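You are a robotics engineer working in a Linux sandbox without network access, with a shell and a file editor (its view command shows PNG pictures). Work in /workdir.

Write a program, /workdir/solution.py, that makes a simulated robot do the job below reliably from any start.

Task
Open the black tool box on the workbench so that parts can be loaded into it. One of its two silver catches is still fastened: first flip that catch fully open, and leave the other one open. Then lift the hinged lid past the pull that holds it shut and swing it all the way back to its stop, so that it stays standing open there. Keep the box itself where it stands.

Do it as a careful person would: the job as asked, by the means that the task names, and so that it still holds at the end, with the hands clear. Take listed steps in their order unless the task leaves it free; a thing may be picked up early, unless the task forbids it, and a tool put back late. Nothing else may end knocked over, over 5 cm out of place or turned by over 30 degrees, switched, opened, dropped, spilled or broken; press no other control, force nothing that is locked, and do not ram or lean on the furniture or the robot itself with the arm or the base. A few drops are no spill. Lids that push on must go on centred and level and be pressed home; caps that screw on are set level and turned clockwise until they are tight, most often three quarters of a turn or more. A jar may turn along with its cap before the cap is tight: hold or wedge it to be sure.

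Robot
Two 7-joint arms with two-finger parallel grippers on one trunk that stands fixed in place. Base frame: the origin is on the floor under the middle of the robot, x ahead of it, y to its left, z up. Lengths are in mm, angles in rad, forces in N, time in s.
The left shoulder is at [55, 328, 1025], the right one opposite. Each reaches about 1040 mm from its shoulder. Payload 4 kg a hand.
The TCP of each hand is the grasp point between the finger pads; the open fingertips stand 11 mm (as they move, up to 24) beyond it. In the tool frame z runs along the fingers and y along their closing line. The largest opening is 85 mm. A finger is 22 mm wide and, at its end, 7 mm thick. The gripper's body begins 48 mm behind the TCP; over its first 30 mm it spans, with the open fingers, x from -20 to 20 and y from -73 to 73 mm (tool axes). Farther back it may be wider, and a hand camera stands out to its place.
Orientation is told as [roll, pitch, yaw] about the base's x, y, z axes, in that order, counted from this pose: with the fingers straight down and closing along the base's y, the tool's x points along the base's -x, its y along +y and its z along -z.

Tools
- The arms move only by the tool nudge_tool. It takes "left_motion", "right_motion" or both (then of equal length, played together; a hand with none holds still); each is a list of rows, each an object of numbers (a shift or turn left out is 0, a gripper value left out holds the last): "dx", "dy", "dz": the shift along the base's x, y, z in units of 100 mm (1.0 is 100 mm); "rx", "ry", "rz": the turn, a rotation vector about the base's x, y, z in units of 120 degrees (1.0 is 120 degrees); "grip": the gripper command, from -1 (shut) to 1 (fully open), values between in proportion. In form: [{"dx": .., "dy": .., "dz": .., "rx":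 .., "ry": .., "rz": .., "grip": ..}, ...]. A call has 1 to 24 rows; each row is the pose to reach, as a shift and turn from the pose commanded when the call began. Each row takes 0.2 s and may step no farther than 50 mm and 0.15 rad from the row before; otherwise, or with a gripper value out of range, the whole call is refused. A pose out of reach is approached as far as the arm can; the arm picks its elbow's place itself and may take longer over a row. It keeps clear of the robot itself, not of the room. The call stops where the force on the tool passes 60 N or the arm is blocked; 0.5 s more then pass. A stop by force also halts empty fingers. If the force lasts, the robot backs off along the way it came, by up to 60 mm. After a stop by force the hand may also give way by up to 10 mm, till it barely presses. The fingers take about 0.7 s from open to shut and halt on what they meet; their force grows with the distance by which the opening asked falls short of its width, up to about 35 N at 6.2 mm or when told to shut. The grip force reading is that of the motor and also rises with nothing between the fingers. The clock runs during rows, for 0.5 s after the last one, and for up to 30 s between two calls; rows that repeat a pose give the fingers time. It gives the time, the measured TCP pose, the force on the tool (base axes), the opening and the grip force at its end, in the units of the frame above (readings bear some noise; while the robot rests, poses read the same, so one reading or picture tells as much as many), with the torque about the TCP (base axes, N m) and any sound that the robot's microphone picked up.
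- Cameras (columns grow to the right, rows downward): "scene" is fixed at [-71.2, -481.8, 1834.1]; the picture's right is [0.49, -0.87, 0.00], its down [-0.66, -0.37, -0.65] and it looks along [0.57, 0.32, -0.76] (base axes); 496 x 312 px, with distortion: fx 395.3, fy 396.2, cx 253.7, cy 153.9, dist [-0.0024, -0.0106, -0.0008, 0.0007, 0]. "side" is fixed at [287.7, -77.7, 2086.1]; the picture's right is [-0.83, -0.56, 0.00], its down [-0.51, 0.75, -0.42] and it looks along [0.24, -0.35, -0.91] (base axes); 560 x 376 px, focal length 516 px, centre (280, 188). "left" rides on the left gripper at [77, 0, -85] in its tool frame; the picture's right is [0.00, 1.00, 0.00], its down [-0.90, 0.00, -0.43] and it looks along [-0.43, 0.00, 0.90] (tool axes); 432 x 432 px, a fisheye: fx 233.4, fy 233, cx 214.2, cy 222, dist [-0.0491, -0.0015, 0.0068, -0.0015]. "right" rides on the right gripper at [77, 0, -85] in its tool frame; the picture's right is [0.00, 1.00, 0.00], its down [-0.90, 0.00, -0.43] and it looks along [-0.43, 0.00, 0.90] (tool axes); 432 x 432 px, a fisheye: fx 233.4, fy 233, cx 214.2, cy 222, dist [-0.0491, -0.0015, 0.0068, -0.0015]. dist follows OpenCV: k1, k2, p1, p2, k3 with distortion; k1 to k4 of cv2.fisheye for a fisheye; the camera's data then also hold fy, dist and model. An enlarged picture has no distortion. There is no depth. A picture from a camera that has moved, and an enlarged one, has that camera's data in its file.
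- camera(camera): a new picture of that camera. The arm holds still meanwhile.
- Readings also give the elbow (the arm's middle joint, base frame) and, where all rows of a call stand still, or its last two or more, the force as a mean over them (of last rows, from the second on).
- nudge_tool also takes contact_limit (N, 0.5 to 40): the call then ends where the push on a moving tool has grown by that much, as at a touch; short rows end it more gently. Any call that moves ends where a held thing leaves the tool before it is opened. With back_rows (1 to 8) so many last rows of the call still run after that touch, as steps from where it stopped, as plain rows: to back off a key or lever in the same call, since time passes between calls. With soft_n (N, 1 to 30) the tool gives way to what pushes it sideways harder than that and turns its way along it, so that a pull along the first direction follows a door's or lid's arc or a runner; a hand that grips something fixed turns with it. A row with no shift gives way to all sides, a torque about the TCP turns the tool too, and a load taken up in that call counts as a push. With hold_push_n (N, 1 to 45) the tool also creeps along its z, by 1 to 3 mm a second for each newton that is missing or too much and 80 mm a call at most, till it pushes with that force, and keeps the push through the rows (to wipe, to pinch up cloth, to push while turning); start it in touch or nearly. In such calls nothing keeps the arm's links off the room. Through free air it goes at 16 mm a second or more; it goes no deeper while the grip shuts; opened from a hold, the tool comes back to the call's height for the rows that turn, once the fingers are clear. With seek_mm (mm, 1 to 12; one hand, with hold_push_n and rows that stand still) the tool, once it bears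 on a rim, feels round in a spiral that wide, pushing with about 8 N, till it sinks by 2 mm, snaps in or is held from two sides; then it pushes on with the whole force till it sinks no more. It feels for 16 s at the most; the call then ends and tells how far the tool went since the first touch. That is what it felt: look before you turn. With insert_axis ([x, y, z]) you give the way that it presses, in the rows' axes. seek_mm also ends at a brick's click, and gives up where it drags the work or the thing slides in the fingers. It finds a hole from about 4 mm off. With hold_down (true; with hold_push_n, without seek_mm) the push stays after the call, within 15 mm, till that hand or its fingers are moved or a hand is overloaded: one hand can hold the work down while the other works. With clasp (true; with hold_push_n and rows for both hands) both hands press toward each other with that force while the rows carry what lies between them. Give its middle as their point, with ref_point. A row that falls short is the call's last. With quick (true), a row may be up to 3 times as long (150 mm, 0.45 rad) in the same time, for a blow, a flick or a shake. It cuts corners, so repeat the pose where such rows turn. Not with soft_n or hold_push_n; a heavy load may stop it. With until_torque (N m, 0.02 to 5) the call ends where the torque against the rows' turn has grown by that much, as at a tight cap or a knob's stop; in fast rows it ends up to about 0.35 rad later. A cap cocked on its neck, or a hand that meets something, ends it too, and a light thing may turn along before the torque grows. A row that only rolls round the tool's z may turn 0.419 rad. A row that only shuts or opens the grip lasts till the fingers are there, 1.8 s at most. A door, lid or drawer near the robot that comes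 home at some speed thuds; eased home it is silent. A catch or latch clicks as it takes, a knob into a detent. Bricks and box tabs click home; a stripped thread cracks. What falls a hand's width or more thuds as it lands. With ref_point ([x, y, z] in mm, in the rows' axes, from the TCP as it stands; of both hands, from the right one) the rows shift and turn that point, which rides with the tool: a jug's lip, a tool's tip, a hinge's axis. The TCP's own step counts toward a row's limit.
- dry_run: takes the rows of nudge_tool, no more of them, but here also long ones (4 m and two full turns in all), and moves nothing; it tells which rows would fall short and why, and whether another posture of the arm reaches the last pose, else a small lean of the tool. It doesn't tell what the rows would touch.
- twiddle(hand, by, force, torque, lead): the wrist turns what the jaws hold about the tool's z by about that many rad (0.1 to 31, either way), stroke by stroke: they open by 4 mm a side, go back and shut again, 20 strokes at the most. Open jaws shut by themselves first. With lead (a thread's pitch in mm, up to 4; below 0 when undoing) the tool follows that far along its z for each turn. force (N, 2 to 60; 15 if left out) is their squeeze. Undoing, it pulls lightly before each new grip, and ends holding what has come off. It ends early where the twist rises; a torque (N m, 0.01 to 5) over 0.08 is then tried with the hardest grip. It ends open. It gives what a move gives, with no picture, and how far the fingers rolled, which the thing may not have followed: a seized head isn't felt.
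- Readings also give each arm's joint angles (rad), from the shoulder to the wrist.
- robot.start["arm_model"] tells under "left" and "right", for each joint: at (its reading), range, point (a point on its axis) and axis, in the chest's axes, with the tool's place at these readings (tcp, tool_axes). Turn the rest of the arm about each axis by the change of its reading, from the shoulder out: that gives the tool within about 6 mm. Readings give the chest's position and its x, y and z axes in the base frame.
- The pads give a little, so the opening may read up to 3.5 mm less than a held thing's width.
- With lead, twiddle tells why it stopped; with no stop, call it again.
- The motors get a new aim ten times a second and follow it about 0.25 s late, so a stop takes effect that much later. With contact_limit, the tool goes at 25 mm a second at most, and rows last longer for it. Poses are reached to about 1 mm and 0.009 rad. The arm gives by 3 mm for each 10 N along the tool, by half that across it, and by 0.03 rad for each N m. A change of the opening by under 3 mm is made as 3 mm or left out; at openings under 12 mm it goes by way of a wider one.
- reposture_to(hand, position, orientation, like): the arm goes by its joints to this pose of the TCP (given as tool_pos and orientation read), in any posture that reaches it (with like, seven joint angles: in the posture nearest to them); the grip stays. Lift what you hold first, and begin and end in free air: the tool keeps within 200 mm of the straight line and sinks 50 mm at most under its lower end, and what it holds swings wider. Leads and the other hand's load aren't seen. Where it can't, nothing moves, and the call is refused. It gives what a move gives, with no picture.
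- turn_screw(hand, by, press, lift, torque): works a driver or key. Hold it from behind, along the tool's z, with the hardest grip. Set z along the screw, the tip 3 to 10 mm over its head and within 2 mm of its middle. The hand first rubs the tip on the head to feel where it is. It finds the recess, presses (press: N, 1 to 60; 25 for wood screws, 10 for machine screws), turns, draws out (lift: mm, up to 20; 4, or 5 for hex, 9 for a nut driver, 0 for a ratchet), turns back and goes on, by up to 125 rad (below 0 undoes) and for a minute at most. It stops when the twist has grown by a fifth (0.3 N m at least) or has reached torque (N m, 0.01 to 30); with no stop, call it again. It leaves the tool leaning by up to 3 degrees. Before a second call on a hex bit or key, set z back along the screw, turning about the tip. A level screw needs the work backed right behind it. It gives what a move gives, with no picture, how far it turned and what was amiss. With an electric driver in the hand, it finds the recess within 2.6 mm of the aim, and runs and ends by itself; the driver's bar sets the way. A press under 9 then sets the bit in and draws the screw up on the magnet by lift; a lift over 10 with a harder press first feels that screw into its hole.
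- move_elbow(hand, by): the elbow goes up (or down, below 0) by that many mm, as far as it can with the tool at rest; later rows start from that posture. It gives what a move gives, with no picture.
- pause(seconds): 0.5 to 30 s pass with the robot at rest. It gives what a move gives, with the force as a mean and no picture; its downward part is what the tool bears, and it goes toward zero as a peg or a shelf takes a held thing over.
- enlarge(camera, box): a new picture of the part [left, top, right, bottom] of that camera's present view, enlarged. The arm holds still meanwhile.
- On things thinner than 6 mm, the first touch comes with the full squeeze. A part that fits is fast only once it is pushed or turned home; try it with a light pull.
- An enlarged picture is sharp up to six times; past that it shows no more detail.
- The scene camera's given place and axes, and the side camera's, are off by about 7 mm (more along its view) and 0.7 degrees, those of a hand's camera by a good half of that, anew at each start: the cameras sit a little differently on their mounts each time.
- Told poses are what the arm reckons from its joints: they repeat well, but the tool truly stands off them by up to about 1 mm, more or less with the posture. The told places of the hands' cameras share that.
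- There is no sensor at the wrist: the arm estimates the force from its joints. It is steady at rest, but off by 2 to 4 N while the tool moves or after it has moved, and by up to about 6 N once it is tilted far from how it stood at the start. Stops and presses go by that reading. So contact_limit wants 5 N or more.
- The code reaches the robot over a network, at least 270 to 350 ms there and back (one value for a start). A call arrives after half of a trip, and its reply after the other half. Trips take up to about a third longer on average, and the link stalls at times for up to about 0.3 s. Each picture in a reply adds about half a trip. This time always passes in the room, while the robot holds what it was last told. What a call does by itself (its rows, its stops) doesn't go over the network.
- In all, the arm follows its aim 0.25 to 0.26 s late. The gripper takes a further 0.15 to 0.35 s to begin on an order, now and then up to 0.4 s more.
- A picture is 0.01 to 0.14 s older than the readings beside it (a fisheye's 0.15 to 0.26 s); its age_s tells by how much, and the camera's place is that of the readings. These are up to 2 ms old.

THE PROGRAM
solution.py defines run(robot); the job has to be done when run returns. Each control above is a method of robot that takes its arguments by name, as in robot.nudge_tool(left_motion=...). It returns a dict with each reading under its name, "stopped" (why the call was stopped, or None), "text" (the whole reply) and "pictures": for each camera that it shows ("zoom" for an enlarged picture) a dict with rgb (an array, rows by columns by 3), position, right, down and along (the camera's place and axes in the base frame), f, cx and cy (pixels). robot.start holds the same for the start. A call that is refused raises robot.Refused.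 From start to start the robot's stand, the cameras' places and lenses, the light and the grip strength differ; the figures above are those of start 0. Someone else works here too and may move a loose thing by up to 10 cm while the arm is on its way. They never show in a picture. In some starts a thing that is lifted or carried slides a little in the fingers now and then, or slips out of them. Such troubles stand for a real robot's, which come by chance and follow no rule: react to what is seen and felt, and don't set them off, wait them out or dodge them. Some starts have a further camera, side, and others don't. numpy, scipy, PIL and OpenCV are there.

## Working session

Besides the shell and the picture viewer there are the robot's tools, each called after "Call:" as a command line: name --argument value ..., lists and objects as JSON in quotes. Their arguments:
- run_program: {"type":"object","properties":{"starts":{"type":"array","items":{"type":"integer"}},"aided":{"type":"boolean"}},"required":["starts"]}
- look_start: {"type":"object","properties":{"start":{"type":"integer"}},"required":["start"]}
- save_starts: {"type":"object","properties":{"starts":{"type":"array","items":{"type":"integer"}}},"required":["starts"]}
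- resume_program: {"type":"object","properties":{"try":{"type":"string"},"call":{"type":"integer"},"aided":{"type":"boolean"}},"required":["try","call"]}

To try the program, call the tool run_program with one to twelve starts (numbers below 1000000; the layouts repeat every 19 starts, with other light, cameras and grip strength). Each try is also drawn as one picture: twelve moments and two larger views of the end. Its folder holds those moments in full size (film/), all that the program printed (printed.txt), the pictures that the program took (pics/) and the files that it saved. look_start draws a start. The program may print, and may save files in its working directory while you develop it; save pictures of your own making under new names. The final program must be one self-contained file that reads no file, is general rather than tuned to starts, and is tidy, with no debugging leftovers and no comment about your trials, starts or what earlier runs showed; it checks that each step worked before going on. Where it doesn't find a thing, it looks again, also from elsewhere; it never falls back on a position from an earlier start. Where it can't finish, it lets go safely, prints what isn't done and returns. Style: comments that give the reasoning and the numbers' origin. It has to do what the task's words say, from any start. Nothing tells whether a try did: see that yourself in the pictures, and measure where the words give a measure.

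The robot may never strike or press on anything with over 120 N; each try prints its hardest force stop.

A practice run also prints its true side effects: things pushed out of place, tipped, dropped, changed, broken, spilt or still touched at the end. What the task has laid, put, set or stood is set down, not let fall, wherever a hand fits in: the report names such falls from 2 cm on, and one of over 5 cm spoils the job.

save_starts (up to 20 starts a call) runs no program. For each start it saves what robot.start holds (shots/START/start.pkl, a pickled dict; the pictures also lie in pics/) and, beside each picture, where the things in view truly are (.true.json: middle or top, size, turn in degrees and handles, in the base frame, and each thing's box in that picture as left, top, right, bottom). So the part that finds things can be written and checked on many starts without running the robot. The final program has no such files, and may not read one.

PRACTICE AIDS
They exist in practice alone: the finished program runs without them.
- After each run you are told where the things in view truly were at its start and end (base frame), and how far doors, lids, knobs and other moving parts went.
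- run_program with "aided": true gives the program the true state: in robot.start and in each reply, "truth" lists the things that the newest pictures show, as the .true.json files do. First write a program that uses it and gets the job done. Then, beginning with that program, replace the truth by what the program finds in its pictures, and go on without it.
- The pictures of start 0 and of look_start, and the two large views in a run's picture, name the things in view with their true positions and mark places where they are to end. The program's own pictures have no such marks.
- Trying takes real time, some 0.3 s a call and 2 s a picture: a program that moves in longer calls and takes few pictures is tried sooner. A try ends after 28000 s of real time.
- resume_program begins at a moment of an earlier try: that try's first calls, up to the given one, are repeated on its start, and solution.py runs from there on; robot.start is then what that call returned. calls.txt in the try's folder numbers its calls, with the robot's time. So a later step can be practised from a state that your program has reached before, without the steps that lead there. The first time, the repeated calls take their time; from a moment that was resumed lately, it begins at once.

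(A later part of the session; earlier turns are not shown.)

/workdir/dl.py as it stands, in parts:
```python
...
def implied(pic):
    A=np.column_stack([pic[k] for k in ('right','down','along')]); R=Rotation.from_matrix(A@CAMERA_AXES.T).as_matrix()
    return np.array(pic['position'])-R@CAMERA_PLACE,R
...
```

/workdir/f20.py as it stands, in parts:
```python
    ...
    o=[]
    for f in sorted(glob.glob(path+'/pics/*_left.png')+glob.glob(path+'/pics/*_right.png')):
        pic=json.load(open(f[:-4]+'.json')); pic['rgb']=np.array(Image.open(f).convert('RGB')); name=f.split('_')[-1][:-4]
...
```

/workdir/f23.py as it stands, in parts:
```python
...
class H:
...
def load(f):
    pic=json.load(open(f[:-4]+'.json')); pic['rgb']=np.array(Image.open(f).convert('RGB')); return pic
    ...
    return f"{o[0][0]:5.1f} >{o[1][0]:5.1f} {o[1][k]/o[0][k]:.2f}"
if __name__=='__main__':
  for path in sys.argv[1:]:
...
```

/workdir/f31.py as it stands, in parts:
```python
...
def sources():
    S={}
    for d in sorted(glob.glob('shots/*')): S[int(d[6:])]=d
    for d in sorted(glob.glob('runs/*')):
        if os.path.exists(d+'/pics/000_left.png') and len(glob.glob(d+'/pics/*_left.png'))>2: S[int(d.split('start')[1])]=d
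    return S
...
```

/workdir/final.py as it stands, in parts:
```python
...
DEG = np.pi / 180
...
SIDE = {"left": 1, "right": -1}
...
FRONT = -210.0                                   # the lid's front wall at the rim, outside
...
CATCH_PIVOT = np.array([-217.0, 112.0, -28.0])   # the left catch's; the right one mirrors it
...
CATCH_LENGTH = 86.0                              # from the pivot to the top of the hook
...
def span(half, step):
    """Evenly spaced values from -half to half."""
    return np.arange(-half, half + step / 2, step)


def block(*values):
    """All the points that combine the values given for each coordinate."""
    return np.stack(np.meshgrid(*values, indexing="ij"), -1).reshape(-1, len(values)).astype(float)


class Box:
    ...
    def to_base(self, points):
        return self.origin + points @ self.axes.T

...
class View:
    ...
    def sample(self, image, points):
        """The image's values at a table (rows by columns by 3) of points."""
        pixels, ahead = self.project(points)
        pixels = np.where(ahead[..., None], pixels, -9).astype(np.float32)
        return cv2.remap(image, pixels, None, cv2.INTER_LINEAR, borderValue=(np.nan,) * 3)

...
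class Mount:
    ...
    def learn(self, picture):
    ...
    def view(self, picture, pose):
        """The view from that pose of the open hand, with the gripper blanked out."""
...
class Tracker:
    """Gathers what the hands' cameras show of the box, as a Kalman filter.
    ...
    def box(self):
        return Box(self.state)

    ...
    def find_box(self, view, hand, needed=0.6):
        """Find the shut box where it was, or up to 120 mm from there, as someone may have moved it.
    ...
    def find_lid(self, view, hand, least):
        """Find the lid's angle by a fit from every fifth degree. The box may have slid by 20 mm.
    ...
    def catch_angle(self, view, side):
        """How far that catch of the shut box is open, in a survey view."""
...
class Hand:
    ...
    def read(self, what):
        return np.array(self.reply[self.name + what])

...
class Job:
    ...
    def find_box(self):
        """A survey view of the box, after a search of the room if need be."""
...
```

Call:
run_program --starts '[57,34,35,36,37,39,40,76,95,98,101,114]'

```text
start 57: the program ran to its end; ended at 167 s after 61 calls; force stops 0; side effects: none; picture: runs/031_start57/film.png
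truly, at the start (base frame, mm): tool box right catch middle [489.0, -572.0, 953.0], turned to -0.0 degrees (shut 0.0, open 90.0); tool box lid middle [599.0, -460.0, 970.0], turned to -0.0 degrees (shut 0.0, open 105.0); glue bottle cap middle [410.0, 350.0, 960.0], turned 90.0 degrees; wood glue bottle middle [410.0, 350.0, 875.0], turned 90.0 degrees; glue dish middle [540.0, 330.0, 813.0], turned 180.0 degrees; glue cup middle [615.0, 370.0, 825.0], turned 180.0 degrees; wood scrap middle [488.0, 227.0, 808.0], turned -160.0 degrees; wood scrap middle [454.0, 228.0, 808.0], turned 150.0 degrees; steel parts dish middle [470.0, 215.0, 816.0], turned 180.0 degrees; wood scrap middle [484.0, 199.0, 809.0], turned -105.0 degrees; wood scrap middle [455.0, 200.0, 808.0], turned -175.0 degrees; hand brush middle [525.0, 100.0, 839.0], turned 180.0 degrees; glue brush middle [660.0, 285.0, 806.0], turned -88.0 degrees; tool box left catch middle [436.0, -348.0, 901.0], turned to 90.0 degrees (shut 0.0, open 90.0); drill chuck middle [577.0, -40.0, 996.0], turned to -0.0 degrees (shut 0.0, open 360.0); drill direction switch middle [474.0, -44.0, 964.0], slid to 4.0 (shut -4.0, open 4.0)
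truly, at the end (base frame, mm): tool box right catch middle [436.0, -572.0, 901.0], turned to 90.0 degrees (shut 0.0, open 90.0); tool box lid middle [774.0, -460.0, 1020.0], turned to 105.0 degrees (shut 0.0, open 105.0); tool box left catch middle [436.0, -348.0, 901.0], turned to 90.0 degrees (shut 0.0, open 90.0); drill direction switch middle [474.0, -44.0, 964.0], slid to 4.0 (shut -4.0, open 4.0); cordless drill middle [481.0, -40.0, 936.0], turned 0.0 degrees; drill trigger middle [502.0, -40.0, 952.0], slid to -0.0 (shut 0.0, open 9.0); drill chuck middle [577.0, -40.0, 996.0], turned to -0.0 degrees (shut 0.0, open 360.0); drill battery middle [480.0, -40.0, 823.0], turned 0.0 degrees; hand brush middle [525.0, 100.0, 839.0], turned 180.0 degrees; tool box middle [600.0, -460.0, 865.0], turned -90.0 degrees
truly, parts that move: tool box right catch turns from 0 (shut) to 90 (open) degrees: -0 at the start, -0 to 90 on the way, 90 at the end; tool box lid turns from 0 (shut) to 105 (open) degrees: -0 at the start, -0 to 105 on the way, 105 at the end; tool box left catch turns from 0 (shut) to 90 (open) degrees: 90 at the start, 90 to 90 on the way, 90 at the end; drill chuck turns from 0 (shut) to 360 (open) degrees: -0 at the start, -0 to -0 on the way, -0 at the end; drill direction switch slides from -4 (shut) to 4 (open) mm: 4 at the start, 4 to 4 on the way, 4 at the end; spare bar clamp release tab turns from 0 (shut) to 18 (open) degrees: -0 at the start, -0 to -0 on the way, -0 at the end; drill trigger slides from 0 (shut) to 9 (open) mm: -0 at the start, -0 to -0 on the way, -0 at the end; fourth batten screw turns from 0 (shut) to 1800 (open) degrees: -0 at the start, -0 to -0 on the way, -0 at the end
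Done: both catches are open and the lid stands at 105 degrees.

start 34: the program ran to its end; ended at 168 s after 61 calls; force stops 0; side effects: none; picture: runs/031_start34/film.png
truly, at the start (base frame, mm): tool box right catch middle [821.0, -58.0, 953.0], turned to -0.0 degrees (shut 0.0, open 90.0); tool box lid middle [820.0, 98.0, 970.0], turned to -0.0 degrees (shut 0.0, open 105.0); drill direction switch middle [437.0, 304.0, 964.0], slid to 4.0 (shut -4.0, open 4.0); cordless drill middle [439.0, 312.0, 936.0], turned 45.0 degrees; drill trigger middle [454.0, 327.0, 952.0], slid to -0.0 (shut 0.0, open 9.0); drill chuck middle [507.0, 380.0, 996.0], turned to -0.0 degrees (shut 0.0, open 360.0)
truly, at the end (base frame, mm): tool box right catch middle [784.0, -96.0, 901.0], turned to 90.0 degrees (shut 0.0, open 90.0); tool box lid middle [944.0, 222.0, 1020.0], turned to 105.0 degrees (shut 0.0, open 105.0); tool box left catch middle [625.0, 62.0, 901.0], turned to 90.0 degrees (shut 0.0, open 90.0); drill direction switch middle [437.0, 304.0, 964.0], slid to 4.0 (shut -4.0, open 4.0); drill chuck middle [507.0, 380.0, 996.0], turned to -0.0 degrees (shut 0.0, open 360.0); drill trigger middle [454.0, 327.0, 952.0], slid to -0.0 (shut 0.0, open 9.0); cordless drill middle [439.0, 312.0, 936.0], turned 45.0 degrees; aluminium ruler middle [1022.0, -194.0, 801.0], turned -132.0 degrees; short video lamp middle [638.0, -680.0, 793.0], turned -135.0 degrees; tool box middle [820.0, 98.0, 865.0], turned -45.0 degrees
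truly, parts that move: tool box right catch turns from 0 (shut) to 90 (open) degrees: -0 at the start, -0 to 90 on the way, 90 at the end; tool box lid turns from 0 (shut) to 105 (open) degrees: -0 at the start, -0 to 105 on the way, 105 at the end; drill direction switch slides from -4 (shut) to 4 (open) mm: 4 at the start, 4 to 4 on the way, 4 at the end; drill trigger slides from 0 (shut) to 9 (open) mm: -0 at the start, -0 to -0 on the way, -0 at the end; drill chuck turns from 0 (shut) to 360 (open) degrees: -0 at the start, -0 to -0 on the way, -0 at the end; tool box left catch turns from 0 (shut) to 90 (open) degrees: 90 at the start, 90 to 90 on the way, 90 at the end; spare bar clamp release tab turns from 0 (shut) to 18 (open) degrees: -0 at the start, -0 to -0 on the way, -0 at the end
Done: both catches are open and the lid stands at 105 degrees.

start 35: the program ran to its end; ended at 175 s after 61 calls; force stops 0; side effects: none; picture: runs/031_start35/film.png
truly, at the start (base frame, mm): tool box right catch middle [857.0, -23.0, 953.0], turned to -0.0 degrees (shut 0.0, open 90.0); tool box lid middle [855.0, 134.0, 970.0], turned to -0.0 degrees (shut 0.0, open 105.0); drill direction switch middle [473.0, 340.0, 964.0], slid to 4.0 (shut -4.0, open 4.0); cordless drill middle [474.0, 347.0, 936.0], turned 45.0 degrees; drill trigger middle [490.0, 362.0, 952.0], slid to -0.0 (shut 0.0, open 9.0); drill chuck middle [542.0, 415.0, 996.0], turned to -0.0 degrees (shut 0.0, open 360.0)
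truly, at the end (base frame, mm): tool box right catch middle [818.0, -62.0, 901.0], turned to 90.0 degrees (shut 0.0, open 90.0); tool box lid middle [979.0, 255.0, 1020.0], turned to 105.0 degrees (shut 0.0, open 105.0); tool box left catch middle [660.0, 96.0, 901.0], turned to 90.0 degrees (shut 0.0, open 90.0); drill direction switch middle [473.0, 340.0, 964.0], slid to 4.0 (shut -4.0, open 4.0); drill chuck middle [542.0, 415.0, 996.0], turned to -0.0 degrees (shut 0.0, open 360.0); drill trigger middle [490.0, 362.0, 952.0], slid to -0.0 (shut 0.0, open 9.0); cordless drill middle [474.0, 347.0, 936.0], turned 45.0 degrees; aluminium ruler middle [1057.0, -159.0, 801.0], turned -132.0 degrees; short video lamp middle [673.0, -645.0, 793.0], turned -135.0 degrees; tool box middle [855.0, 132.0, 865.0], turned -45.0 degrees
truly, parts that move: tool box right catch turns from 0 (shut) to 90 (open) degrees: -0 at the start, -0 to 90 on the way, 90 at the end; tool box lid turns from 0 (shut) to 105 (open) degrees: -0 at the start, -0 to 105 on the way, 105 at the end; drill direction switch slides from -4 (shut) to 4 (open) mm: 4 at the start, 4 to 4 on the way, 4 at the end; drill trigger slides from 0 (shut) to 9 (open) mm: -0 at the start, -0 to -0 on the way, -0 at the end; drill chuck turns from 0 (shut) to 360 (open) degrees: -0 at the start, -0 to -0 on the way, -0 at the end; tool box left catch turns from 0 (shut) to 90 (open) degrees: 90 at the start, 90 to 90 on the way, 90 at the end; spare bar clamp release tab turns from 0 (shut) to 18 (open) degrees: -0 at the start, -0 to -0 on the way, -0 at the end
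Done: both catches are open and the lid stands at 106 degrees.

start 36: the program ran to its end; ended at 167 s after 61 calls; force stops 0; side effects: none; picture: runs/031_start36/film.png
truly, at the start (base frame, mm): tool box right catch middle [821.0, -58.0, 953.0], turned to -0.0 degrees (shut 0.0, open 90.0); tool box lid middle [820.0, 98.0, 970.0], turned to -0.0 degrees (shut 0.0, open 105.0); drill direction switch middle [437.0, 304.0, 964.0], slid to 4.0 (shut -4.0, open 4.0); cordless drill middle [439.0, 312.0, 936.0], turned 45.0 degrees; drill trigger middle [454.0, 327.0, 952.0], slid to -0.0 (shut 0.0, open 9.0); drill chuck middle [507.0, 380.0, 996.0], turned to -0.0 degrees (shut 0.0, open 360.0)
truly, at the end (base frame, mm): tool box right catch middle [784.0, -97.0, 901.0], turned to 90.0 degrees (shut 0.0, open 90.0); tool box lid middle [944.0, 222.0, 1020.0], turned to 105.0 degrees (shut 0.0, open 105.0); tool box left catch middle [626.0, 62.0, 901.0], turned to 90.0 degrees (shut 0.0, open 90.0); drill direction switch middle [437.0, 304.0, 964.0], slid to 4.0 (shut -4.0, open 4.0); drill chuck middle [507.0, 380.0, 996.0], turned to -0.0 degrees (shut 0.0, open 360.0); drill trigger middle [454.0, 327.0, 952.0], slid to -0.0 (shut 0.0, open 9.0); cordless drill middle [439.0, 312.0, 936.0], turned 45.0 degrees; aluminium ruler middle [1022.0, -194.0, 801.0], turned -132.0 degrees; tool box middle [820.0, 98.0, 865.0], turned -45.0 degrees
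truly, parts that move: tool box right catch turns from 0 (shut) to 90 (open) degrees: -0 at the start, -0 to 90 on the way, 90 at the end; tool box lid turns from 0 (shut) to 105 (open) degrees: -0 at the start, -0 to 105 on the way, 105 at the end; drill direction switch slides from -4 (shut) to 4 (open) mm: 4 at the start, 4 to 4 on the way, 4 at the end; drill trigger slides from 0 (shut) to 9 (open) mm: -0 at the start, -0 to -0 on the way, -0 at the end; drill chuck turns from 0 (shut) to 360 (open) degrees: -0 at the start, -0 to -0 on the way, -0 at the end; tool box left catch turns from 0 (shut) to 90 (open) degrees: 90 at the start, 90 to 90 on the way, 90 at the end; spare bar clamp release tab turns from 0 (shut) to 18 (open) degrees: -0 at the start, -0 to -0 on the way, -0 at the end
Done: both catches are open and the lid stands at 105 degrees.

start 37: the program ran to its end; ended at 173 s after 61 calls; force stops 0; side effects: none; picture: runs/031_start37/film.png
truly, at the start (base frame, mm): tool box right catch middle [857.0, -23.0, 953.0], turned to -0.0 degrees (shut 0.0, open 90.0); tool box lid middle [855.0, 134.0, 970.0], turned to -0.0 degrees (shut 0.0, open 105.0); drill direction switch middle [473.0, 340.0, 964.0], slid to 4.0 (shut -4.0, open 4.0); cordless drill middle [474.0, 347.0, 936.0], turned 45.0 degrees; drill chuck middle [542.0, 415.0, 996.0], turned to -0.0 degrees (shut 0.0, open 360.0)
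truly, at the end (base frame, mm): tool box right catch middle [818.0, -62.0, 901.0], turned to 90.0 degrees (shut 0.0, open 90.0); tool box lid middle [979.0, 255.0, 1020.0], turned to 105.0 degrees (shut 0.0, open 105.0); tool box left catch middle [660.0, 97.0, 901.0], turned to 90.0 degrees (shut 0.0, open 90.0); drill direction switch middle [473.0, 340.0, 964.0], slid to 4.0 (shut -4.0, open 4.0); drill chuck middle [542.0, 415.0, 996.0], turned to -0.0 degrees (shut 0.0, open 360.0); drill trigger middle [490.0, 362.0, 952.0], slid to -0.0 (shut 0.0, open 9.0); cordless drill middle [474.0, 347.0, 936.0], turned 45.0 degrees; aluminium ruler middle [1057.0, -159.0, 801.0], turned -132.0 degrees; short video lamp middle [673.0, -645.0, 793.0], turned -135.0 degrees; tool box middle [855.0, 133.0, 865.0], turned -45.0 degrees
truly, parts that move: tool box right catch turns from 0 (shut) to 90 (open) degrees: -0 at the start, -0 to 90 on the way, 90 at the end; tool box lid turns from 0 (shut) to 105 (open) degrees: -0 at the start, -0 to 105 on the way, 105 at the end; drill direction switch slides from -4 (shut) to 4 (open) mm: 4 at the start, 4 to 4 on the way, 4 at the end; drill chuck turns from 0 (shut) to 360 (open) degrees: -0 at the start, -0 to -0 on the way, -0 at the end; tool box left catch turns from 0 (shut) to 90 (open) degrees: 90 at the start, 90 to 90 on the way, 90 at the end; drill trigger slides from 0 (shut) to 9 (open) mm: -0 at the start, -0 to -0 on the way, -0 at the end; spare bar clamp release tab turns from 0 (shut) to 18 (open) degrees: -0 at the start, -0 to -0 on the way, -0 at the end
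Done: both catches are open and the lid stands at 105 degrees.

start 39: the program ran to its end; ended at 174 s after 61 calls; force stops 0; side effects: none; picture: runs/031_start39/film.png
truly, at the start (base frame, mm): tool box right catch middle [821.0, -58.0, 953.0], turned to -0.0 degrees (shut 0.0, open 90.0); tool box lid middle [820.0, 98.0, 970.0], turned to -0.0 degrees (shut 0.0, open 105.0); drill direction switch middle [437.0, 305.0, 964.0], slid to 4.0 (shut -4.0, open 4.0); cordless drill middle [439.0, 312.0, 936.0], turned 45.0 degrees; drill trigger middle [454.0, 327.0, 952.0], slid to -0.0 (shut 0.0, open 9.0); drill chuck middle [507.0, 380.0, 996.0], turned to -0.0 degrees (shut 0.0, open 360.0)
truly, at the end (base frame, mm): tool box right catch middle [784.0, -96.0, 901.0], turned to 90.0 degrees (shut 0.0, open 90.0); tool box lid middle [944.0, 222.0, 1020.0], turned to 105.0 degrees (shut 0.0, open 105.0); tool box left catch middle [625.0, 62.0, 901.0], turned to 90.0 degrees (shut 0.0, open 90.0); drill direction switch middle [437.0, 305.0, 964.0], slid to 4.0 (shut -4.0, open 4.0); drill chuck middle [507.0, 380.0, 996.0], turned to -0.0 degrees (shut 0.0, open 360.0); drill trigger middle [454.0, 327.0, 952.0], slid to -0.0 (shut 0.0, open 9.0); cordless drill middle [439.0, 312.0, 936.0], turned 45.0 degrees; aluminium ruler middle [1022.0, -194.0, 801.0], turned -132.0 degrees; tool box middle [820.0, 99.0, 865.0], turned -45.0 degrees
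truly, parts that move: tool box right catch turns from 0 (shut) to 90 (open) degrees: -0 at the start, -0 to 90 on the way, 90 at the end; tool box lid turns from 0 (shut) to 105 (open) degrees: -0 at the start, -0 to 105 on the way, 105 at the end; drill direction switch slides from -4 (shut) to 4 (open) mm: 4 at the start, 4 to 4 on the way, 4 at the end; drill trigger slides from 0 (shut) to 9 (open) mm: -0 at the start, -0 to -0 on the way, -0 at the end; drill chuck turns from 0 (shut) to 360 (open) degrees: -0 at the start, -0 to -0 on the way, -0 at the end; tool box left catch turns from 0 (shut) to 90 (open) degrees: 90 at the start, 90 to 90 on the way, 90 at the end; spare bar clamp release tab turns from 0 (shut) to 18 (open) degrees: -0 at the start, -0 to -0 on the way, -0 at the end
Done: both catches are open and the lid stands at 105 degrees.

start 40: the program ran to its end; ended at 170 s after 61 calls; force stops 0; side effects: none; picture: runs/031_start40/film.png
truly, at the start (base frame, mm): tool box right catch middle [857.0, -23.0, 953.0], turned to -0.0 degrees (shut 0.0, open 90.0); tool box lid middle [855.0, 134.0, 970.0], turned to -0.0 degrees (shut 0.0, open 105.0); drill direction switch middle [473.0, 340.0, 964.0], slid to 4.0 (shut -4.0, open 4.0); cordless drill middle [474.0, 347.0, 936.0], turned 45.0 degrees; drill trigger middle [490.0, 362.0, 952.0], slid to -0.0 (shut 0.0, open 9.0); drill chuck middle [542.0, 415.0, 996.0], turned to -0.0 degrees (shut 0.0, open 360.0)
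truly, at the end (base frame, mm): tool box right catch middle [818.0, -62.0, 901.0], turned to 90.0 degrees (shut 0.0, open 90.0); tool box lid middle [978.0, 256.0, 1020.0], turned to 105.0 degrees (shut 0.0, open 105.0); tool box left catch middle [660.0, 96.0, 901.0], turned to 90.0 degrees (shut 0.0, open 90.0); drill direction switch middle [473.0, 340.0, 964.0], slid to 4.0 (shut -4.0, open 4.0); drill chuck middle [542.0, 415.0, 996.0], turned to -0.0 degrees (shut 0.0, open 360.0); drill trigger middle [490.0, 362.0, 952.0], slid to -0.0 (shut 0.0, open 9.0); cordless drill middle [474.0, 347.0, 936.0], turned 45.0 degrees; aluminium ruler middle [1057.0, -159.0, 801.0], turned -132.0 degrees; short video lamp middle [673.0, -645.0, 793.0], turned -135.0 degrees; tool box middle [854.0, 133.0, 865.0], turned -45.0 degrees
truly, parts that move: tool box right catch turns from 0 (shut) to 90 (open) degrees: -0 at the start, -0 to 90 on the way, 90 at the end; tool box lid turns from 0 (shut) to 105 (open) degrees: -0 at the start, -0 to 105 on the way, 105 at the end; drill direction switch slides from -4 (shut) to 4 (open) mm: 4 at the start, 4 to 4 on the way, 4 at the end; drill trigger slides from 0 (shut) to 9 (open) mm: -0 at the start, -0 to -0 on the way, -0 at the end; drill chuck turns from 0 (shut) to 360 (open) degrees: -0 at the start, -0 to -0 on the way, -0 at the end; tool box left catch turns from 0 (shut) to 90 (open) degrees: 90 at the start, 90 to 90 on the way, 90 at the end; spare bar clamp release tab turns from 0 (shut) to 18 (open) degrees: -0 at the start, -0 to -0 on the way, -0 at the end
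Done: both catches are open and the lid stands at 105 degrees.

start 76: the program ran to its end; ended at 167 s after 61 calls; force stops 0; side effects: none; picture: runs/031_start76/film.png
truly, at the start (base frame, mm): tool box right catch middle [489.0, -572.0, 953.0], turned to -0.0 degrees (shut 0.0, open 90.0); tool box lid middle [599.0, -460.0, 970.0], turned to -0.0 degrees (shut 0.0, open 105.0); glue bottle cap middle [410.0, 350.0, 960.0], turned 90.0 degrees; wood glue bottle middle [410.0, 350.0, 875.0], turned 90.0 degrees; wood scrap middle [454.0, 228.0, 808.0], turned 150.0 degrees; steel parts dish middle [470.0, 215.0, 816.0], turned 180.0 degrees; wood scrap middle [488.0, 227.0, 808.0], turned -160.0 degrees; wood scrap middle [455.0, 200.0, 808.0], turned -175.0 degrees; glue dish middle [540.0, 330.0, 813.0], turned 180.0 degrees; wood scrap middle [484.0, 199.0, 809.0], turned -105.0 degrees; hand brush middle [525.0, 100.0, 839.0], turned 180.0 degrees; glue cup middle [615.0, 370.0, 825.0], turned 180.0 degrees; tool box left catch middle [436.0, -348.0, 901.0], turned to 90.0 degrees (shut 0.0, open 90.0); drill direction switch middle [474.0, -44.0, 964.0], slid to 4.0 (shut -4.0, open 4.0); cordless drill middle [481.0, -40.0, 936.0], turned 0.0 degrees; drill trigger middle [502.0, -40.0, 952.0], slid to -0.0 (shut 0.0, open 9.0)
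truly, at the end (base frame, mm): tool box right catch middle [436.0, -573.0, 901.0], turned to 90.0 degrees (shut 0.0, open 90.0); tool box lid middle [774.0, -460.0, 1020.0], turned to 105.0 degrees (shut 0.0, open 105.0); tool box left catch middle [436.0, -349.0, 901.0], turned to 90.0 degrees (shut 0.0, open 90.0); drill direction switch middle [474.0, -44.0, 964.0], slid to 4.0 (shut -4.0, open 4.0); cordless drill middle [481.0, -40.0, 936.0], turned 0.0 degrees; drill trigger middle [502.0, -40.0, 952.0], slid to -0.0 (shut 0.0, open 9.0); drill chuck middle [577.0, -40.0, 996.0], turned to -0.0 degrees (shut 0.0, open 360.0); drill battery middle [480.0, -40.0, 823.0], turned 0.0 degrees; hand brush middle [525.0, 100.0, 839.0], turned 180.0 degrees; tool box middle [600.0, -460.0, 865.0], turned -90.0 degrees
truly, parts that move: tool box right catch turns from 0 (shut) to 90 (open) degrees: -0 at the start, -0 to 90 on the way, 90 at the end; tool box lid turns from 0 (shut) to 105 (open) degrees: -0 at the start, -0 to 105 on the way, 105 at the end; tool box left catch turns from 0 (shut) to 90 (open) degrees: 90 at the start, 90 to 90 on the way, 90 at the end; drill direction switch slides from -4 (shut) to 4 (open) mm: 4 at the start, 4 to 4 on the way, 4 at the end; drill trigger slides from 0 (shut) to 9 (open) mm: -0 at the start, -0 to -0 on the way, -0 at the end; spare bar clamp release tab turns from 0 (shut) to 18 (open) degrees: -0 at the start, -0 to -0 on the way, -0 at the end; drill chuck turns from 0 (shut) to 360 (open) degrees: -0 at the start, -0 to -0 on the way, -0 at the end
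Done: both catches are open and the lid stands at 106 degrees.

start 95: the program ran to its end; ended at 180 s after 61 calls; force stops 0; side effects: none; picture: runs/031_start95/film.png
truly, at the start (base frame, mm): tool box right catch middle [489.0, -572.0, 953.0], turned to -0.0 degrees (shut 0.0, open 90.0); tool box lid middle [599.0, -460.0, 970.0], turned to -0.0 degrees (shut 0.0, open 105.0); glue bottle cap middle [410.0, 350.0, 960.0], turned 90.0 degrees; wood glue bottle middle [410.0, 350.0, 875.0], turned 90.0 degrees; wood scrap middle [454.0, 228.0, 808.0], turned 150.0 degrees; steel parts dish middle [470.0, 215.0, 816.0], turned 180.0 degrees; wood scrap middle [488.0, 227.0, 808.0], turned -160.0 degrees; wood scrap middle [455.0, 200.0, 808.0], turned -175.0 degrees; glue dish middle [540.0, 330.0, 813.0], turned 180.0 degrees; wood scrap middle [484.0, 199.0, 809.0], turned -105.0 degrees; hand brush middle [525.0, 100.0, 839.0], turned 180.0 degrees; tool box left catch middle [436.0, -348.0, 901.0], turned to 90.0 degrees (shut 0.0, open 90.0); glue cup middle [615.0, 370.0, 825.0], turned 180.0 degrees; drill direction switch middle [474.0, -44.0, 964.0], slid to 4.0 (shut -4.0, open 4.0); cordless drill middle [481.0, -40.0, 936.0], turned 0.0 degrees; drill trigger middle [502.0, -40.0, 952.0], slid to -0.0 (shut 0.0, open 9.0)
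truly, at the end (base frame, mm): tool box right catch middle [436.0, -572.0, 901.0], turned to 90.0 degrees (shut 0.0, open 90.0); tool box lid middle [774.0, -460.0, 1020.0], turned to 105.0 degrees (shut 0.0, open 105.0); tool box left catch middle [436.0, -348.0, 901.0], turned to 90.0 degrees (shut 0.0, open 90.0); drill direction switch middle [474.0, -44.0, 964.0], slid to 4.0 (shut -4.0, open 4.0); cordless drill middle [481.0, -40.0, 936.0], turned 0.0 degrees; drill trigger middle [502.0, -40.0, 952.0], slid to -0.0 (shut 0.0, open 9.0); drill chuck middle [577.0, -40.0, 996.0], turned to -0.0 degrees (shut 0.0, open 360.0); drill battery middle [480.0, -40.0, 823.0], turned 0.0 degrees; hand brush middle [525.0, 100.0, 839.0], turned 180.0 degrees; tool box middle [600.0, -460.0, 865.0], turned -90.0 degrees
truly, parts that move: tool box right catch turns from 0 (shut) to 90 (open) degrees: -0 at the start, -0 to 90 on the way, 90 at the end; tool box lid turns from 0 (shut) to 105 (open) degrees: -0 at the start, -0 to 105 on the way, 105 at the end; tool box left catch turns from 0 (shut) to 90 (open) degrees: 90 at the start, 90 to 90 on the way, 90 at the end; drill direction switch slides from -4 (shut) to 4 (open) mm: 4 at the start, 4 to 4 on the way, 4 at the end; drill trigger slides from 0 (shut) to 9 (open) mm: -0 at the start, -0 to -0 on the way, -0 at the end; spare bar clamp release tab turns from 0 (shut) to 18 (open) degrees: -0 at the start, -0 to -0 on the way, -0 at the end; drill chuck turns from 0 (shut) to 360 (open) degrees: -0 at the start, -0 to -0 on the way, -0 at the end
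Done: both catches are open and the lid stands at 105 degrees.

start 98: the program ran to its end; ended at 177 s after 61 calls; force stops 0; side effects: none; picture: runs/031_start98/film.png
truly, at the start (base frame, mm): tool box right catch middle [489.0, -572.0, 953.0], turned to -0.0 degrees (shut 0.0, open 90.0); tool box lid middle [599.0, -460.0, 970.0], turned to -0.0 degrees (shut 0.0, open 105.0); glue bottle cap middle [410.0, 350.0, 960.0], turned 90.0 degrees; wood glue bottle middle [410.0, 350.0, 875.0], turned 90.0 degrees; wood scrap middle [454.0, 228.0, 808.0], turned 150.0 degrees; steel parts dish middle [470.0, 215.0, 816.0], turned 180.0 degrees; wood scrap middle [488.0, 227.0, 808.0], turned -160.0 degrees; wood scrap middle [455.0, 200.0, 808.0], turned -175.0 degrees; glue dish middle [540.0, 330.0, 813.0], turned 180.0 degrees; wood scrap middle [484.0, 199.0, 809.0], turned -105.0 degrees; hand brush middle [525.0, 100.0, 839.0], turned 180.0 degrees; glue cup middle [615.0, 370.0, 825.0], turned 180.0 degrees; tool box left catch middle [436.0, -348.0, 901.0], turned to 90.0 degrees (shut 0.0, open 90.0); drill direction switch middle [474.0, -44.0, 964.0], slid to 4.0 (shut -4.0, open 4.0); cordless drill middle [481.0, -40.0, 936.0], turned 0.0 degrees; drill trigger middle [502.0, -40.0, 952.0], slid to -0.0 (shut 0.0, open 9.0)
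truly, at the end (base frame, mm): tool box right catch middle [436.0, -572.0, 901.0], turned to 90.0 degrees (shut 0.0, open 90.0); tool box lid middle [774.0, -460.0, 1020.0], turned to 105.0 degrees (shut 0.0, open 105.0); tool box left catch middle [437.0, -348.0, 901.0], turned to 90.0 degrees (shut 0.0, open 90.0); drill direction switch middle [474.0, -44.0, 964.0], slid to 4.0 (shut -4.0, open 4.0); cordless drill middle [481.0, -40.0, 936.0], turned 0.0 degrees; drill chuck middle [577.0, -40.0, 996.0], turned to -0.0 degrees (shut 0.0, open 360.0); drill battery middle [480.0, -40.0, 823.0], turned 0.0 degrees; hand brush middle [525.0, 100.0, 839.0], turned 180.0 degrees; tool box middle [600.0, -460.0, 865.0], turned -90.0 degrees
truly, parts that move: tool box right catch turns from 0 (shut) to 90 (open) degrees: -0 at the start, -0 to 90 on the way, 90 at the end; tool box lid turns from 0 (shut) to 105 (open) degrees: -0 at the start, -0 to 105 on the way, 105 at the end; tool box left catch turns from 0 (shut) to 90 (open) degrees: 90 at the start, 90 to 90 on the way, 90 at the end; drill direction switch slides from -4 (shut) to 4 (open) mm: 4 at the start, 4 to 4 on the way, 4 at the end; drill trigger slides from 0 (shut) to 9 (open) mm: -0 at the start, -0 to -0 on the way, -0 at the end; spare bar clamp release tab turns from 0 (shut) to 18 (open) degrees: -0 at the start, -0 to -0 on the way, -0 at the end; drill chuck turns from 0 (shut) to 360 (open) degrees: -0 at the start, -0 to -0 on the way, -0 at the end
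Done: both catches are open and the lid stands at 105 degrees.

start 101: the program ran to its end; ended at 179 s after 61 calls; force stops 0; side effects: none; picture: runs/031_start101/film.png
truly, at the start (base frame, mm): tool box right catch middle [489.0, -572.0, 953.0], turned to -0.0 degrees (shut 0.0, open 90.0); tool box lid middle [599.0, -460.0, 970.0], turned to -0.0 degrees (shut 0.0, open 105.0); glue bottle cap middle [410.0, 350.0, 960.0], turned 90.0 degrees; wood glue bottle middle [410.0, 350.0, 875.0], turned 90.0 degrees; wood scrap middle [454.0, 228.0, 808.0], turned 150.0 degrees; steel parts dish middle [470.0, 215.0, 816.0], turned 180.0 degrees; wood scrap middle [488.0, 227.0, 808.0], turned -160.0 degrees; wood scrap middle [455.0, 200.0, 808.0], turned -175.0 degrees; glue dish middle [540.0, 330.0, 813.0], turned 180.0 degrees; wood scrap middle [484.0, 199.0, 809.0], turned -105.0 degrees; tool box left catch middle [436.0, -348.0, 901.0], turned to 90.0 degrees (shut 0.0, open 90.0); hand brush middle [525.0, 100.0, 839.0], turned 180.0 degrees; glue cup middle [615.0, 370.0, 825.0], turned 180.0 degrees; drill direction switch middle [474.0, -44.0, 964.0], slid to 4.0 (shut -4.0, open 4.0); cordless drill middle [481.0, -40.0, 936.0], turned 0.0 degrees; drill trigger middle [502.0, -40.0, 952.0], slid to -0.0 (shut 0.0, open 9.0)
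truly, at the end (base frame, mm): tool box right catch middle [436.0, -572.0, 901.0], turned to 90.0 degrees (shut 0.0, open 90.0); tool box lid middle [775.0, -460.0, 1020.0], turned to 105.0 degrees (shut 0.0, open 105.0); tool box left catch middle [436.0, -348.0, 901.0], turned to 90.0 degrees (shut 0.0, open 90.0); drill direction switch middle [474.0, -44.0, 964.0], slid to 4.0 (shut -4.0, open 4.0); cordless drill middle [481.0, -40.0, 936.0], turned 0.0 degrees; drill trigger middle [502.0, -40.0, 952.0], slid to -0.0 (shut 0.0, open 9.0); drill chuck middle [577.0, -40.0, 996.0], turned to -0.0 degrees (shut 0.0, open 360.0); drill battery middle [480.0, -40.0, 823.0], turned 0.0 degrees; hand brush middle [525.0, 100.0, 839.0], turned 180.0 degrees; tool box middle [600.0, -460.0, 865.0], turned -90.0 degrees
truly, parts that move: tool box right catch turns from 0 (shut) to 90 (open) degrees: -0 at the start, -0 to 90 on the way, 90 at the end; tool box lid turns from 0 (shut) to 105 (open) degrees: -0 at the start, -0 to 105 on the way, 105 at the end; tool box left catch turns from 0 (shut) to 90 (open) degrees: 90 at the start, 90 to 90 on the way, 90 at the end; drill direction switch slides from -4 (shut) to 4 (open) mm: 4 at the start, 4 to 4 on the way, 4 at the end; drill trigger slides from 0 (shut) to 9 (open) mm: -0 at the start, -0 to -0 on the way, -0 at the end; spare bar clamp release tab turns from 0 (shut) to 18 (open) degrees: -0 at the start, -0 to -0 on the way, -0 at the end; drill chuck turns from 0 (shut) to 360 (open) degrees: -0 at the start, -0 to -0 on the way, -0 at the end
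Done: both catches are open and the lid stands at 105 degrees.

start 114: the program ran to its end; ended at 183 s after 61 calls; force stops 0; side effects: none; picture: runs/031_start114/film.png
truly, at the start (base frame, mm): tool box right catch middle [489.0, -572.0, 953.0], turned to -0.0 degrees (shut 0.0, open 90.0); tool box lid middle [599.0, -460.0, 970.0], turned to -0.0 degrees (shut 0.0, open 105.0); glue bottle cap middle [410.0, 350.0, 960.0], turned 90.0 degrees; wood glue bottle middle [410.0, 350.0, 875.0], turned 90.0 degrees; wood scrap middle [454.0, 228.0, 808.0], turned 150.0 degrees; steel parts dish middle [470.0, 215.0, 816.0], turned 180.0 degrees; wood scrap middle [488.0, 227.0, 808.0], turned -160.0 degrees; wood scrap middle [455.0, 200.0, 808.0], turned -175.0 degrees; glue dish middle [540.0, 330.0, 813.0], turned 180.0 degrees; wood scrap middle [484.0, 199.0, 809.0], turned -105.0 degrees; tool box left catch middle [436.0, -348.0, 901.0], turned to 90.0 degrees (shut 0.0, open 90.0); hand brush middle [525.0, 100.0, 839.0], turned 180.0 degrees; glue cup middle [615.0, 370.0, 825.0], turned 180.0 degrees; drill direction switch middle [474.0, -44.0, 964.0], slid to 4.0 (shut -4.0, open 4.0); cordless drill middle [481.0, -40.0, 936.0], turned 0.0 degrees; drill trigger middle [502.0, -40.0, 952.0], slid to -0.0 (shut 0.0, open 9.0)
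truly, at the end (base frame, mm): tool box right catch middle [436.0, -572.0, 901.0], turned to 90.0 degrees (shut 0.0, open 90.0); tool box lid middle [774.0, -461.0, 1020.0], turned to 105.0 degrees (shut 0.0, open 105.0); tool box left catch middle [436.0, -348.0, 901.0], turned to 90.0 degrees (shut 0.0, open 90.0); drill direction switch middle [474.0, -44.0, 964.0], slid to 4.0 (shut -4.0, open 4.0); cordless drill middle [481.0, -40.0, 936.0], turned 0.0 degrees; drill trigger middle [502.0, -40.0, 952.0], slid to -0.0 (shut 0.0, open 9.0); drill chuck middle [577.0, -40.0, 996.0], turned to -0.0 degrees (shut 0.0, open 360.0); drill battery middle [480.0, -40.0, 823.0], turned 0.0 degrees; hand brush middle [525.0, 100.0, 839.0], turned 180.0 degrees; tool box middle [599.0, -460.0, 865.0], turned -90.0 degrees
truly, parts that move: tool box right catch turns from 0 (shut) to 90 (open) degrees: -0 at the start, -0 to 90 on the way, 90 at the end; tool box lid turns from 0 (shut) to 105 (open) degrees: -0 at the start, -0 to 105 on the way, 105 at the end; tool box left catch turns from 0 (shut) to 90 (open) degrees: 90 at the start, 90 to 90 on the way, 90 at the end; drill direction switch slides from -4 (shut) to 4 (open) mm: 4 at the start, 4 to 4 on the way, 4 at the end; drill trigger slides from 0 (shut) to 9 (open) mm: -0 at the start, -0 to -0 on the way, -0 at the end; spare bar clamp release tab turns from 0 (shut) to 18 (open) degrees: -0 at the start, -0 to -0 on the way, -0 at the end; drill chuck turns from 0 (shut) to 360 (open) degrees: -0 at the start, -0 to -0 on the way, -0 at the end
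Done: both catches are open and the lid stands at 104 degrees.
```

```bash
cd /workdir && cat > f34.py <<'E'
exec(open('f23.py').read().split("if __name__")[0])
from multiprocessing import Pool
TAGS='survey cfar cmid cnear survey2 carrier lfar lmid lnear gap1 gap2 balance end'.split()
def one(path):
    s=int(path.split('start')[-1])%19; L0=s in(0,3,6)
    pose=np.array([705.5,-460,928,0] if L0 else [895,173.5,928,45*DEG] if s in (1,4,7,9,11,13,15,17) else [931,208.5,928,45*DEG])
    fs=[f for f in sorted(glob.glob(path+'/pics/*.png')) if f.endswith(('left.png','right.png'))]
    Hs={n:H(n) for n in SIDE}
    for f in fs[:2]: Hs[f.split('_')[-1][:-4]].mount.learn(load(f))
    if len(fs)!=15: return path,None
    T=Tracker(pose+[8,-8,5,DEG]); o={}
    acc=T.accept
    def accept(needed,share,*a): o[tag]=share; return acc(needed,share,*a)
    T.accept=accept
    for tag,f in zip(TAGS,fs[2:]):
        h=Hs[f.split('_')[-1][:-4]]; pic=load(f); h.p=implied(pic); v=h.mount.view(pic,h.p)
        if tag.startswith('gap'):
            strip = T.box.to_base(block((FRONT,), h.side * np.arange(40, 181, 5), span(10, 4)))
            a,b=np.nanpercentile(v.sample(v.rgb, np.stack([strip + 20 * W, strip - 20 * W])).mean(-1),25,axis=1); o[tag]=a/b
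        elif tag in('balance','end'):
            T.find_lid(v,h,(58 if tag=='balance' else 65)*DEG); o[tag+'_deg']=T.lid/DEG
        else:
            T.find_box(v,h,.7 if 'survey' in tag else .6)
            if 'survey' in tag:
                for side in (1,-1):
                    pivot=CATCH_PIVOT*[1,side,1]
                    spots=(block((5, 9, 13), across, (CATCH_LENGTH,)) for across in (span(12, 6), (-36, -30, 30, 36)))
                    hook,beside=(v.sample(v.light,T.box.to_base(pivot+p)[None]) for p in spots)
                    o[f'{tag}_hook{side}']=np.median(hook)/np.median(beside); o[f'{tag}_ang{side}']=T.catch_angle(v,side)/DEG
    return path,o
if __name__=='__main__':
    with Pool(2) as Q: R=[r for r in Q.map(one,sys.argv[1:]) if r[1]]
    print(len(R))
    for k in R[0][1]:
        x=np.array([r[1][k] for r in R]); print('%-16s min %6.2f (%s) p10 %6.2f med %6.2f max %6.2f (%s)'%(k,x.min(),R[x.argmin()][0][14:],np.percentile(x,10),np.median(x),x.max(),R[x.argmax()][0][14:]))
E
time OMP_NUM_THREADS=1 timeout 575 python3 f34.py runs/022_* runs/027_* runs/031_* 2>&1 | grep -v Warn
```

```text
34
survey           min   0.83 (57) p10   0.88 med   0.91 max   0.94 (114)
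survey_hook1     min   0.94 (29) p10   0.95 med   0.98 max   1.10 (31)
survey_ang1      min  84.00 (137) p10  87.00 med  87.00 max  90.00 (120)
survey_hook-1    min   2.82 (120) p10   3.11 med   3.53 max   4.60 (38)
survey_ang-1     min   0.00 (120) p10   0.00 med   0.00 max   0.00 (120)
cfar             min   0.75 (82) p10   0.79 med   0.85 max   0.93 (33)
cmid             min   0.73 (23) p10   0.77 med   0.84 max   0.93 (114)
cnear            min   0.74 (48) p10   0.74 med   0.85 max   0.90 (44)
survey2          min   0.87 (28) p10   0.88 med   0.89 max   0.90 (29)
survey2_hook1    min   0.93 (25) p10   0.96 med   0.99 max   1.06 (98)
survey2_ang1     min  84.00 (137) p10  87.00 med  87.00 max  90.00 (25)
survey2_hook-1   min   0.89 (27) p10   0.93 med   0.95 max   0.99 (79)
survey2_ang-1    min  87.00 (120) p10  87.00 med  90.00 max  90.00 (137)
carrier          min   0.75 (57) p10   0.79 med   0.83 max   0.90 (27)
lfar             min   0.84 (57) p10   0.85 med   0.89 max   0.94 (31)
lmid             min   0.83 (57) p10   0.86 med   0.92 max   0.96 (24)
lnear            min   0.41 (114) p10   0.48 med   0.68 max   0.86 (40)
gap1             min   0.08 (98) p10   0.09 med   0.10 max   0.15 (30)
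gap2             min   0.09 (57) p10   0.10 med   0.11 max   0.15 (26)
balance          min   0.67 (95) p10   0.78 med   0.81 max   0.86 (29)
balance_deg      min  67.44 (30) p10  68.04 med  68.45 max  69.80 (60)
end              min   0.83 (40) p10   0.85 med   0.87 max   0.91 (63)
end_deg          min 103.82 (120) p10 104.46 med 105.01 max 105.52 (35)
real	4m1.957s
user	6m33.801s
sys	0m38.900s
```

View /workdir/runs/031_start114/film.png

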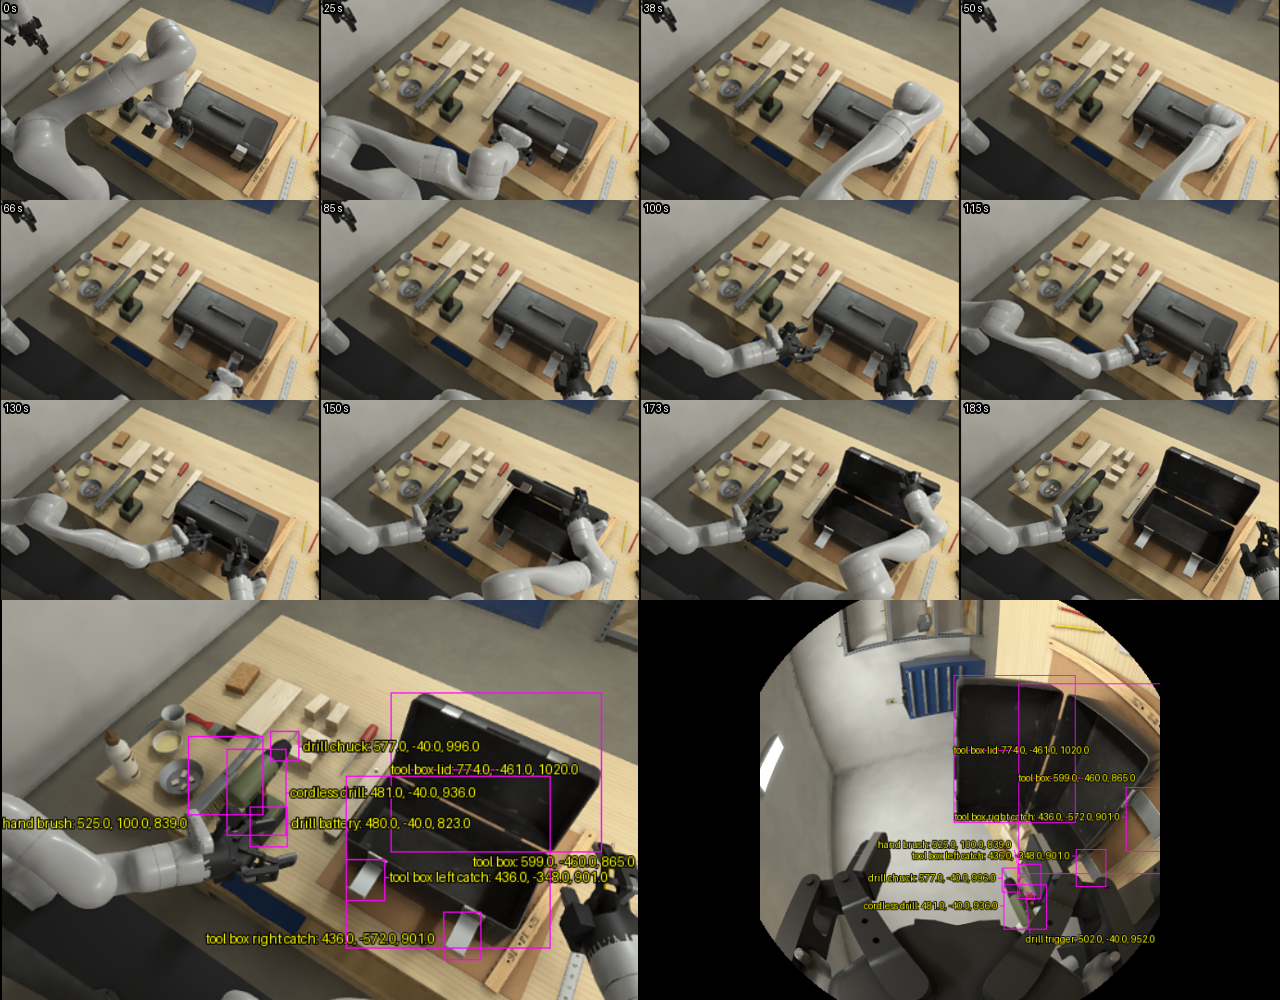

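```bash
cd /workdir && cmp solution.py final.py && cmp solution.py runs/031_start114/solution.py && echo identical; grep -nE "open\(|pickle|truth|imwrite|start [0-9]|trial" solution.py; grep -n "print(" solution.py
```

```text
identical
975:        print(f"Not done: {reason}.")
977:        print(f"Done: both catches are open and the lid stands at {job.tracker.lid / DEG:.0f} degrees.")
```

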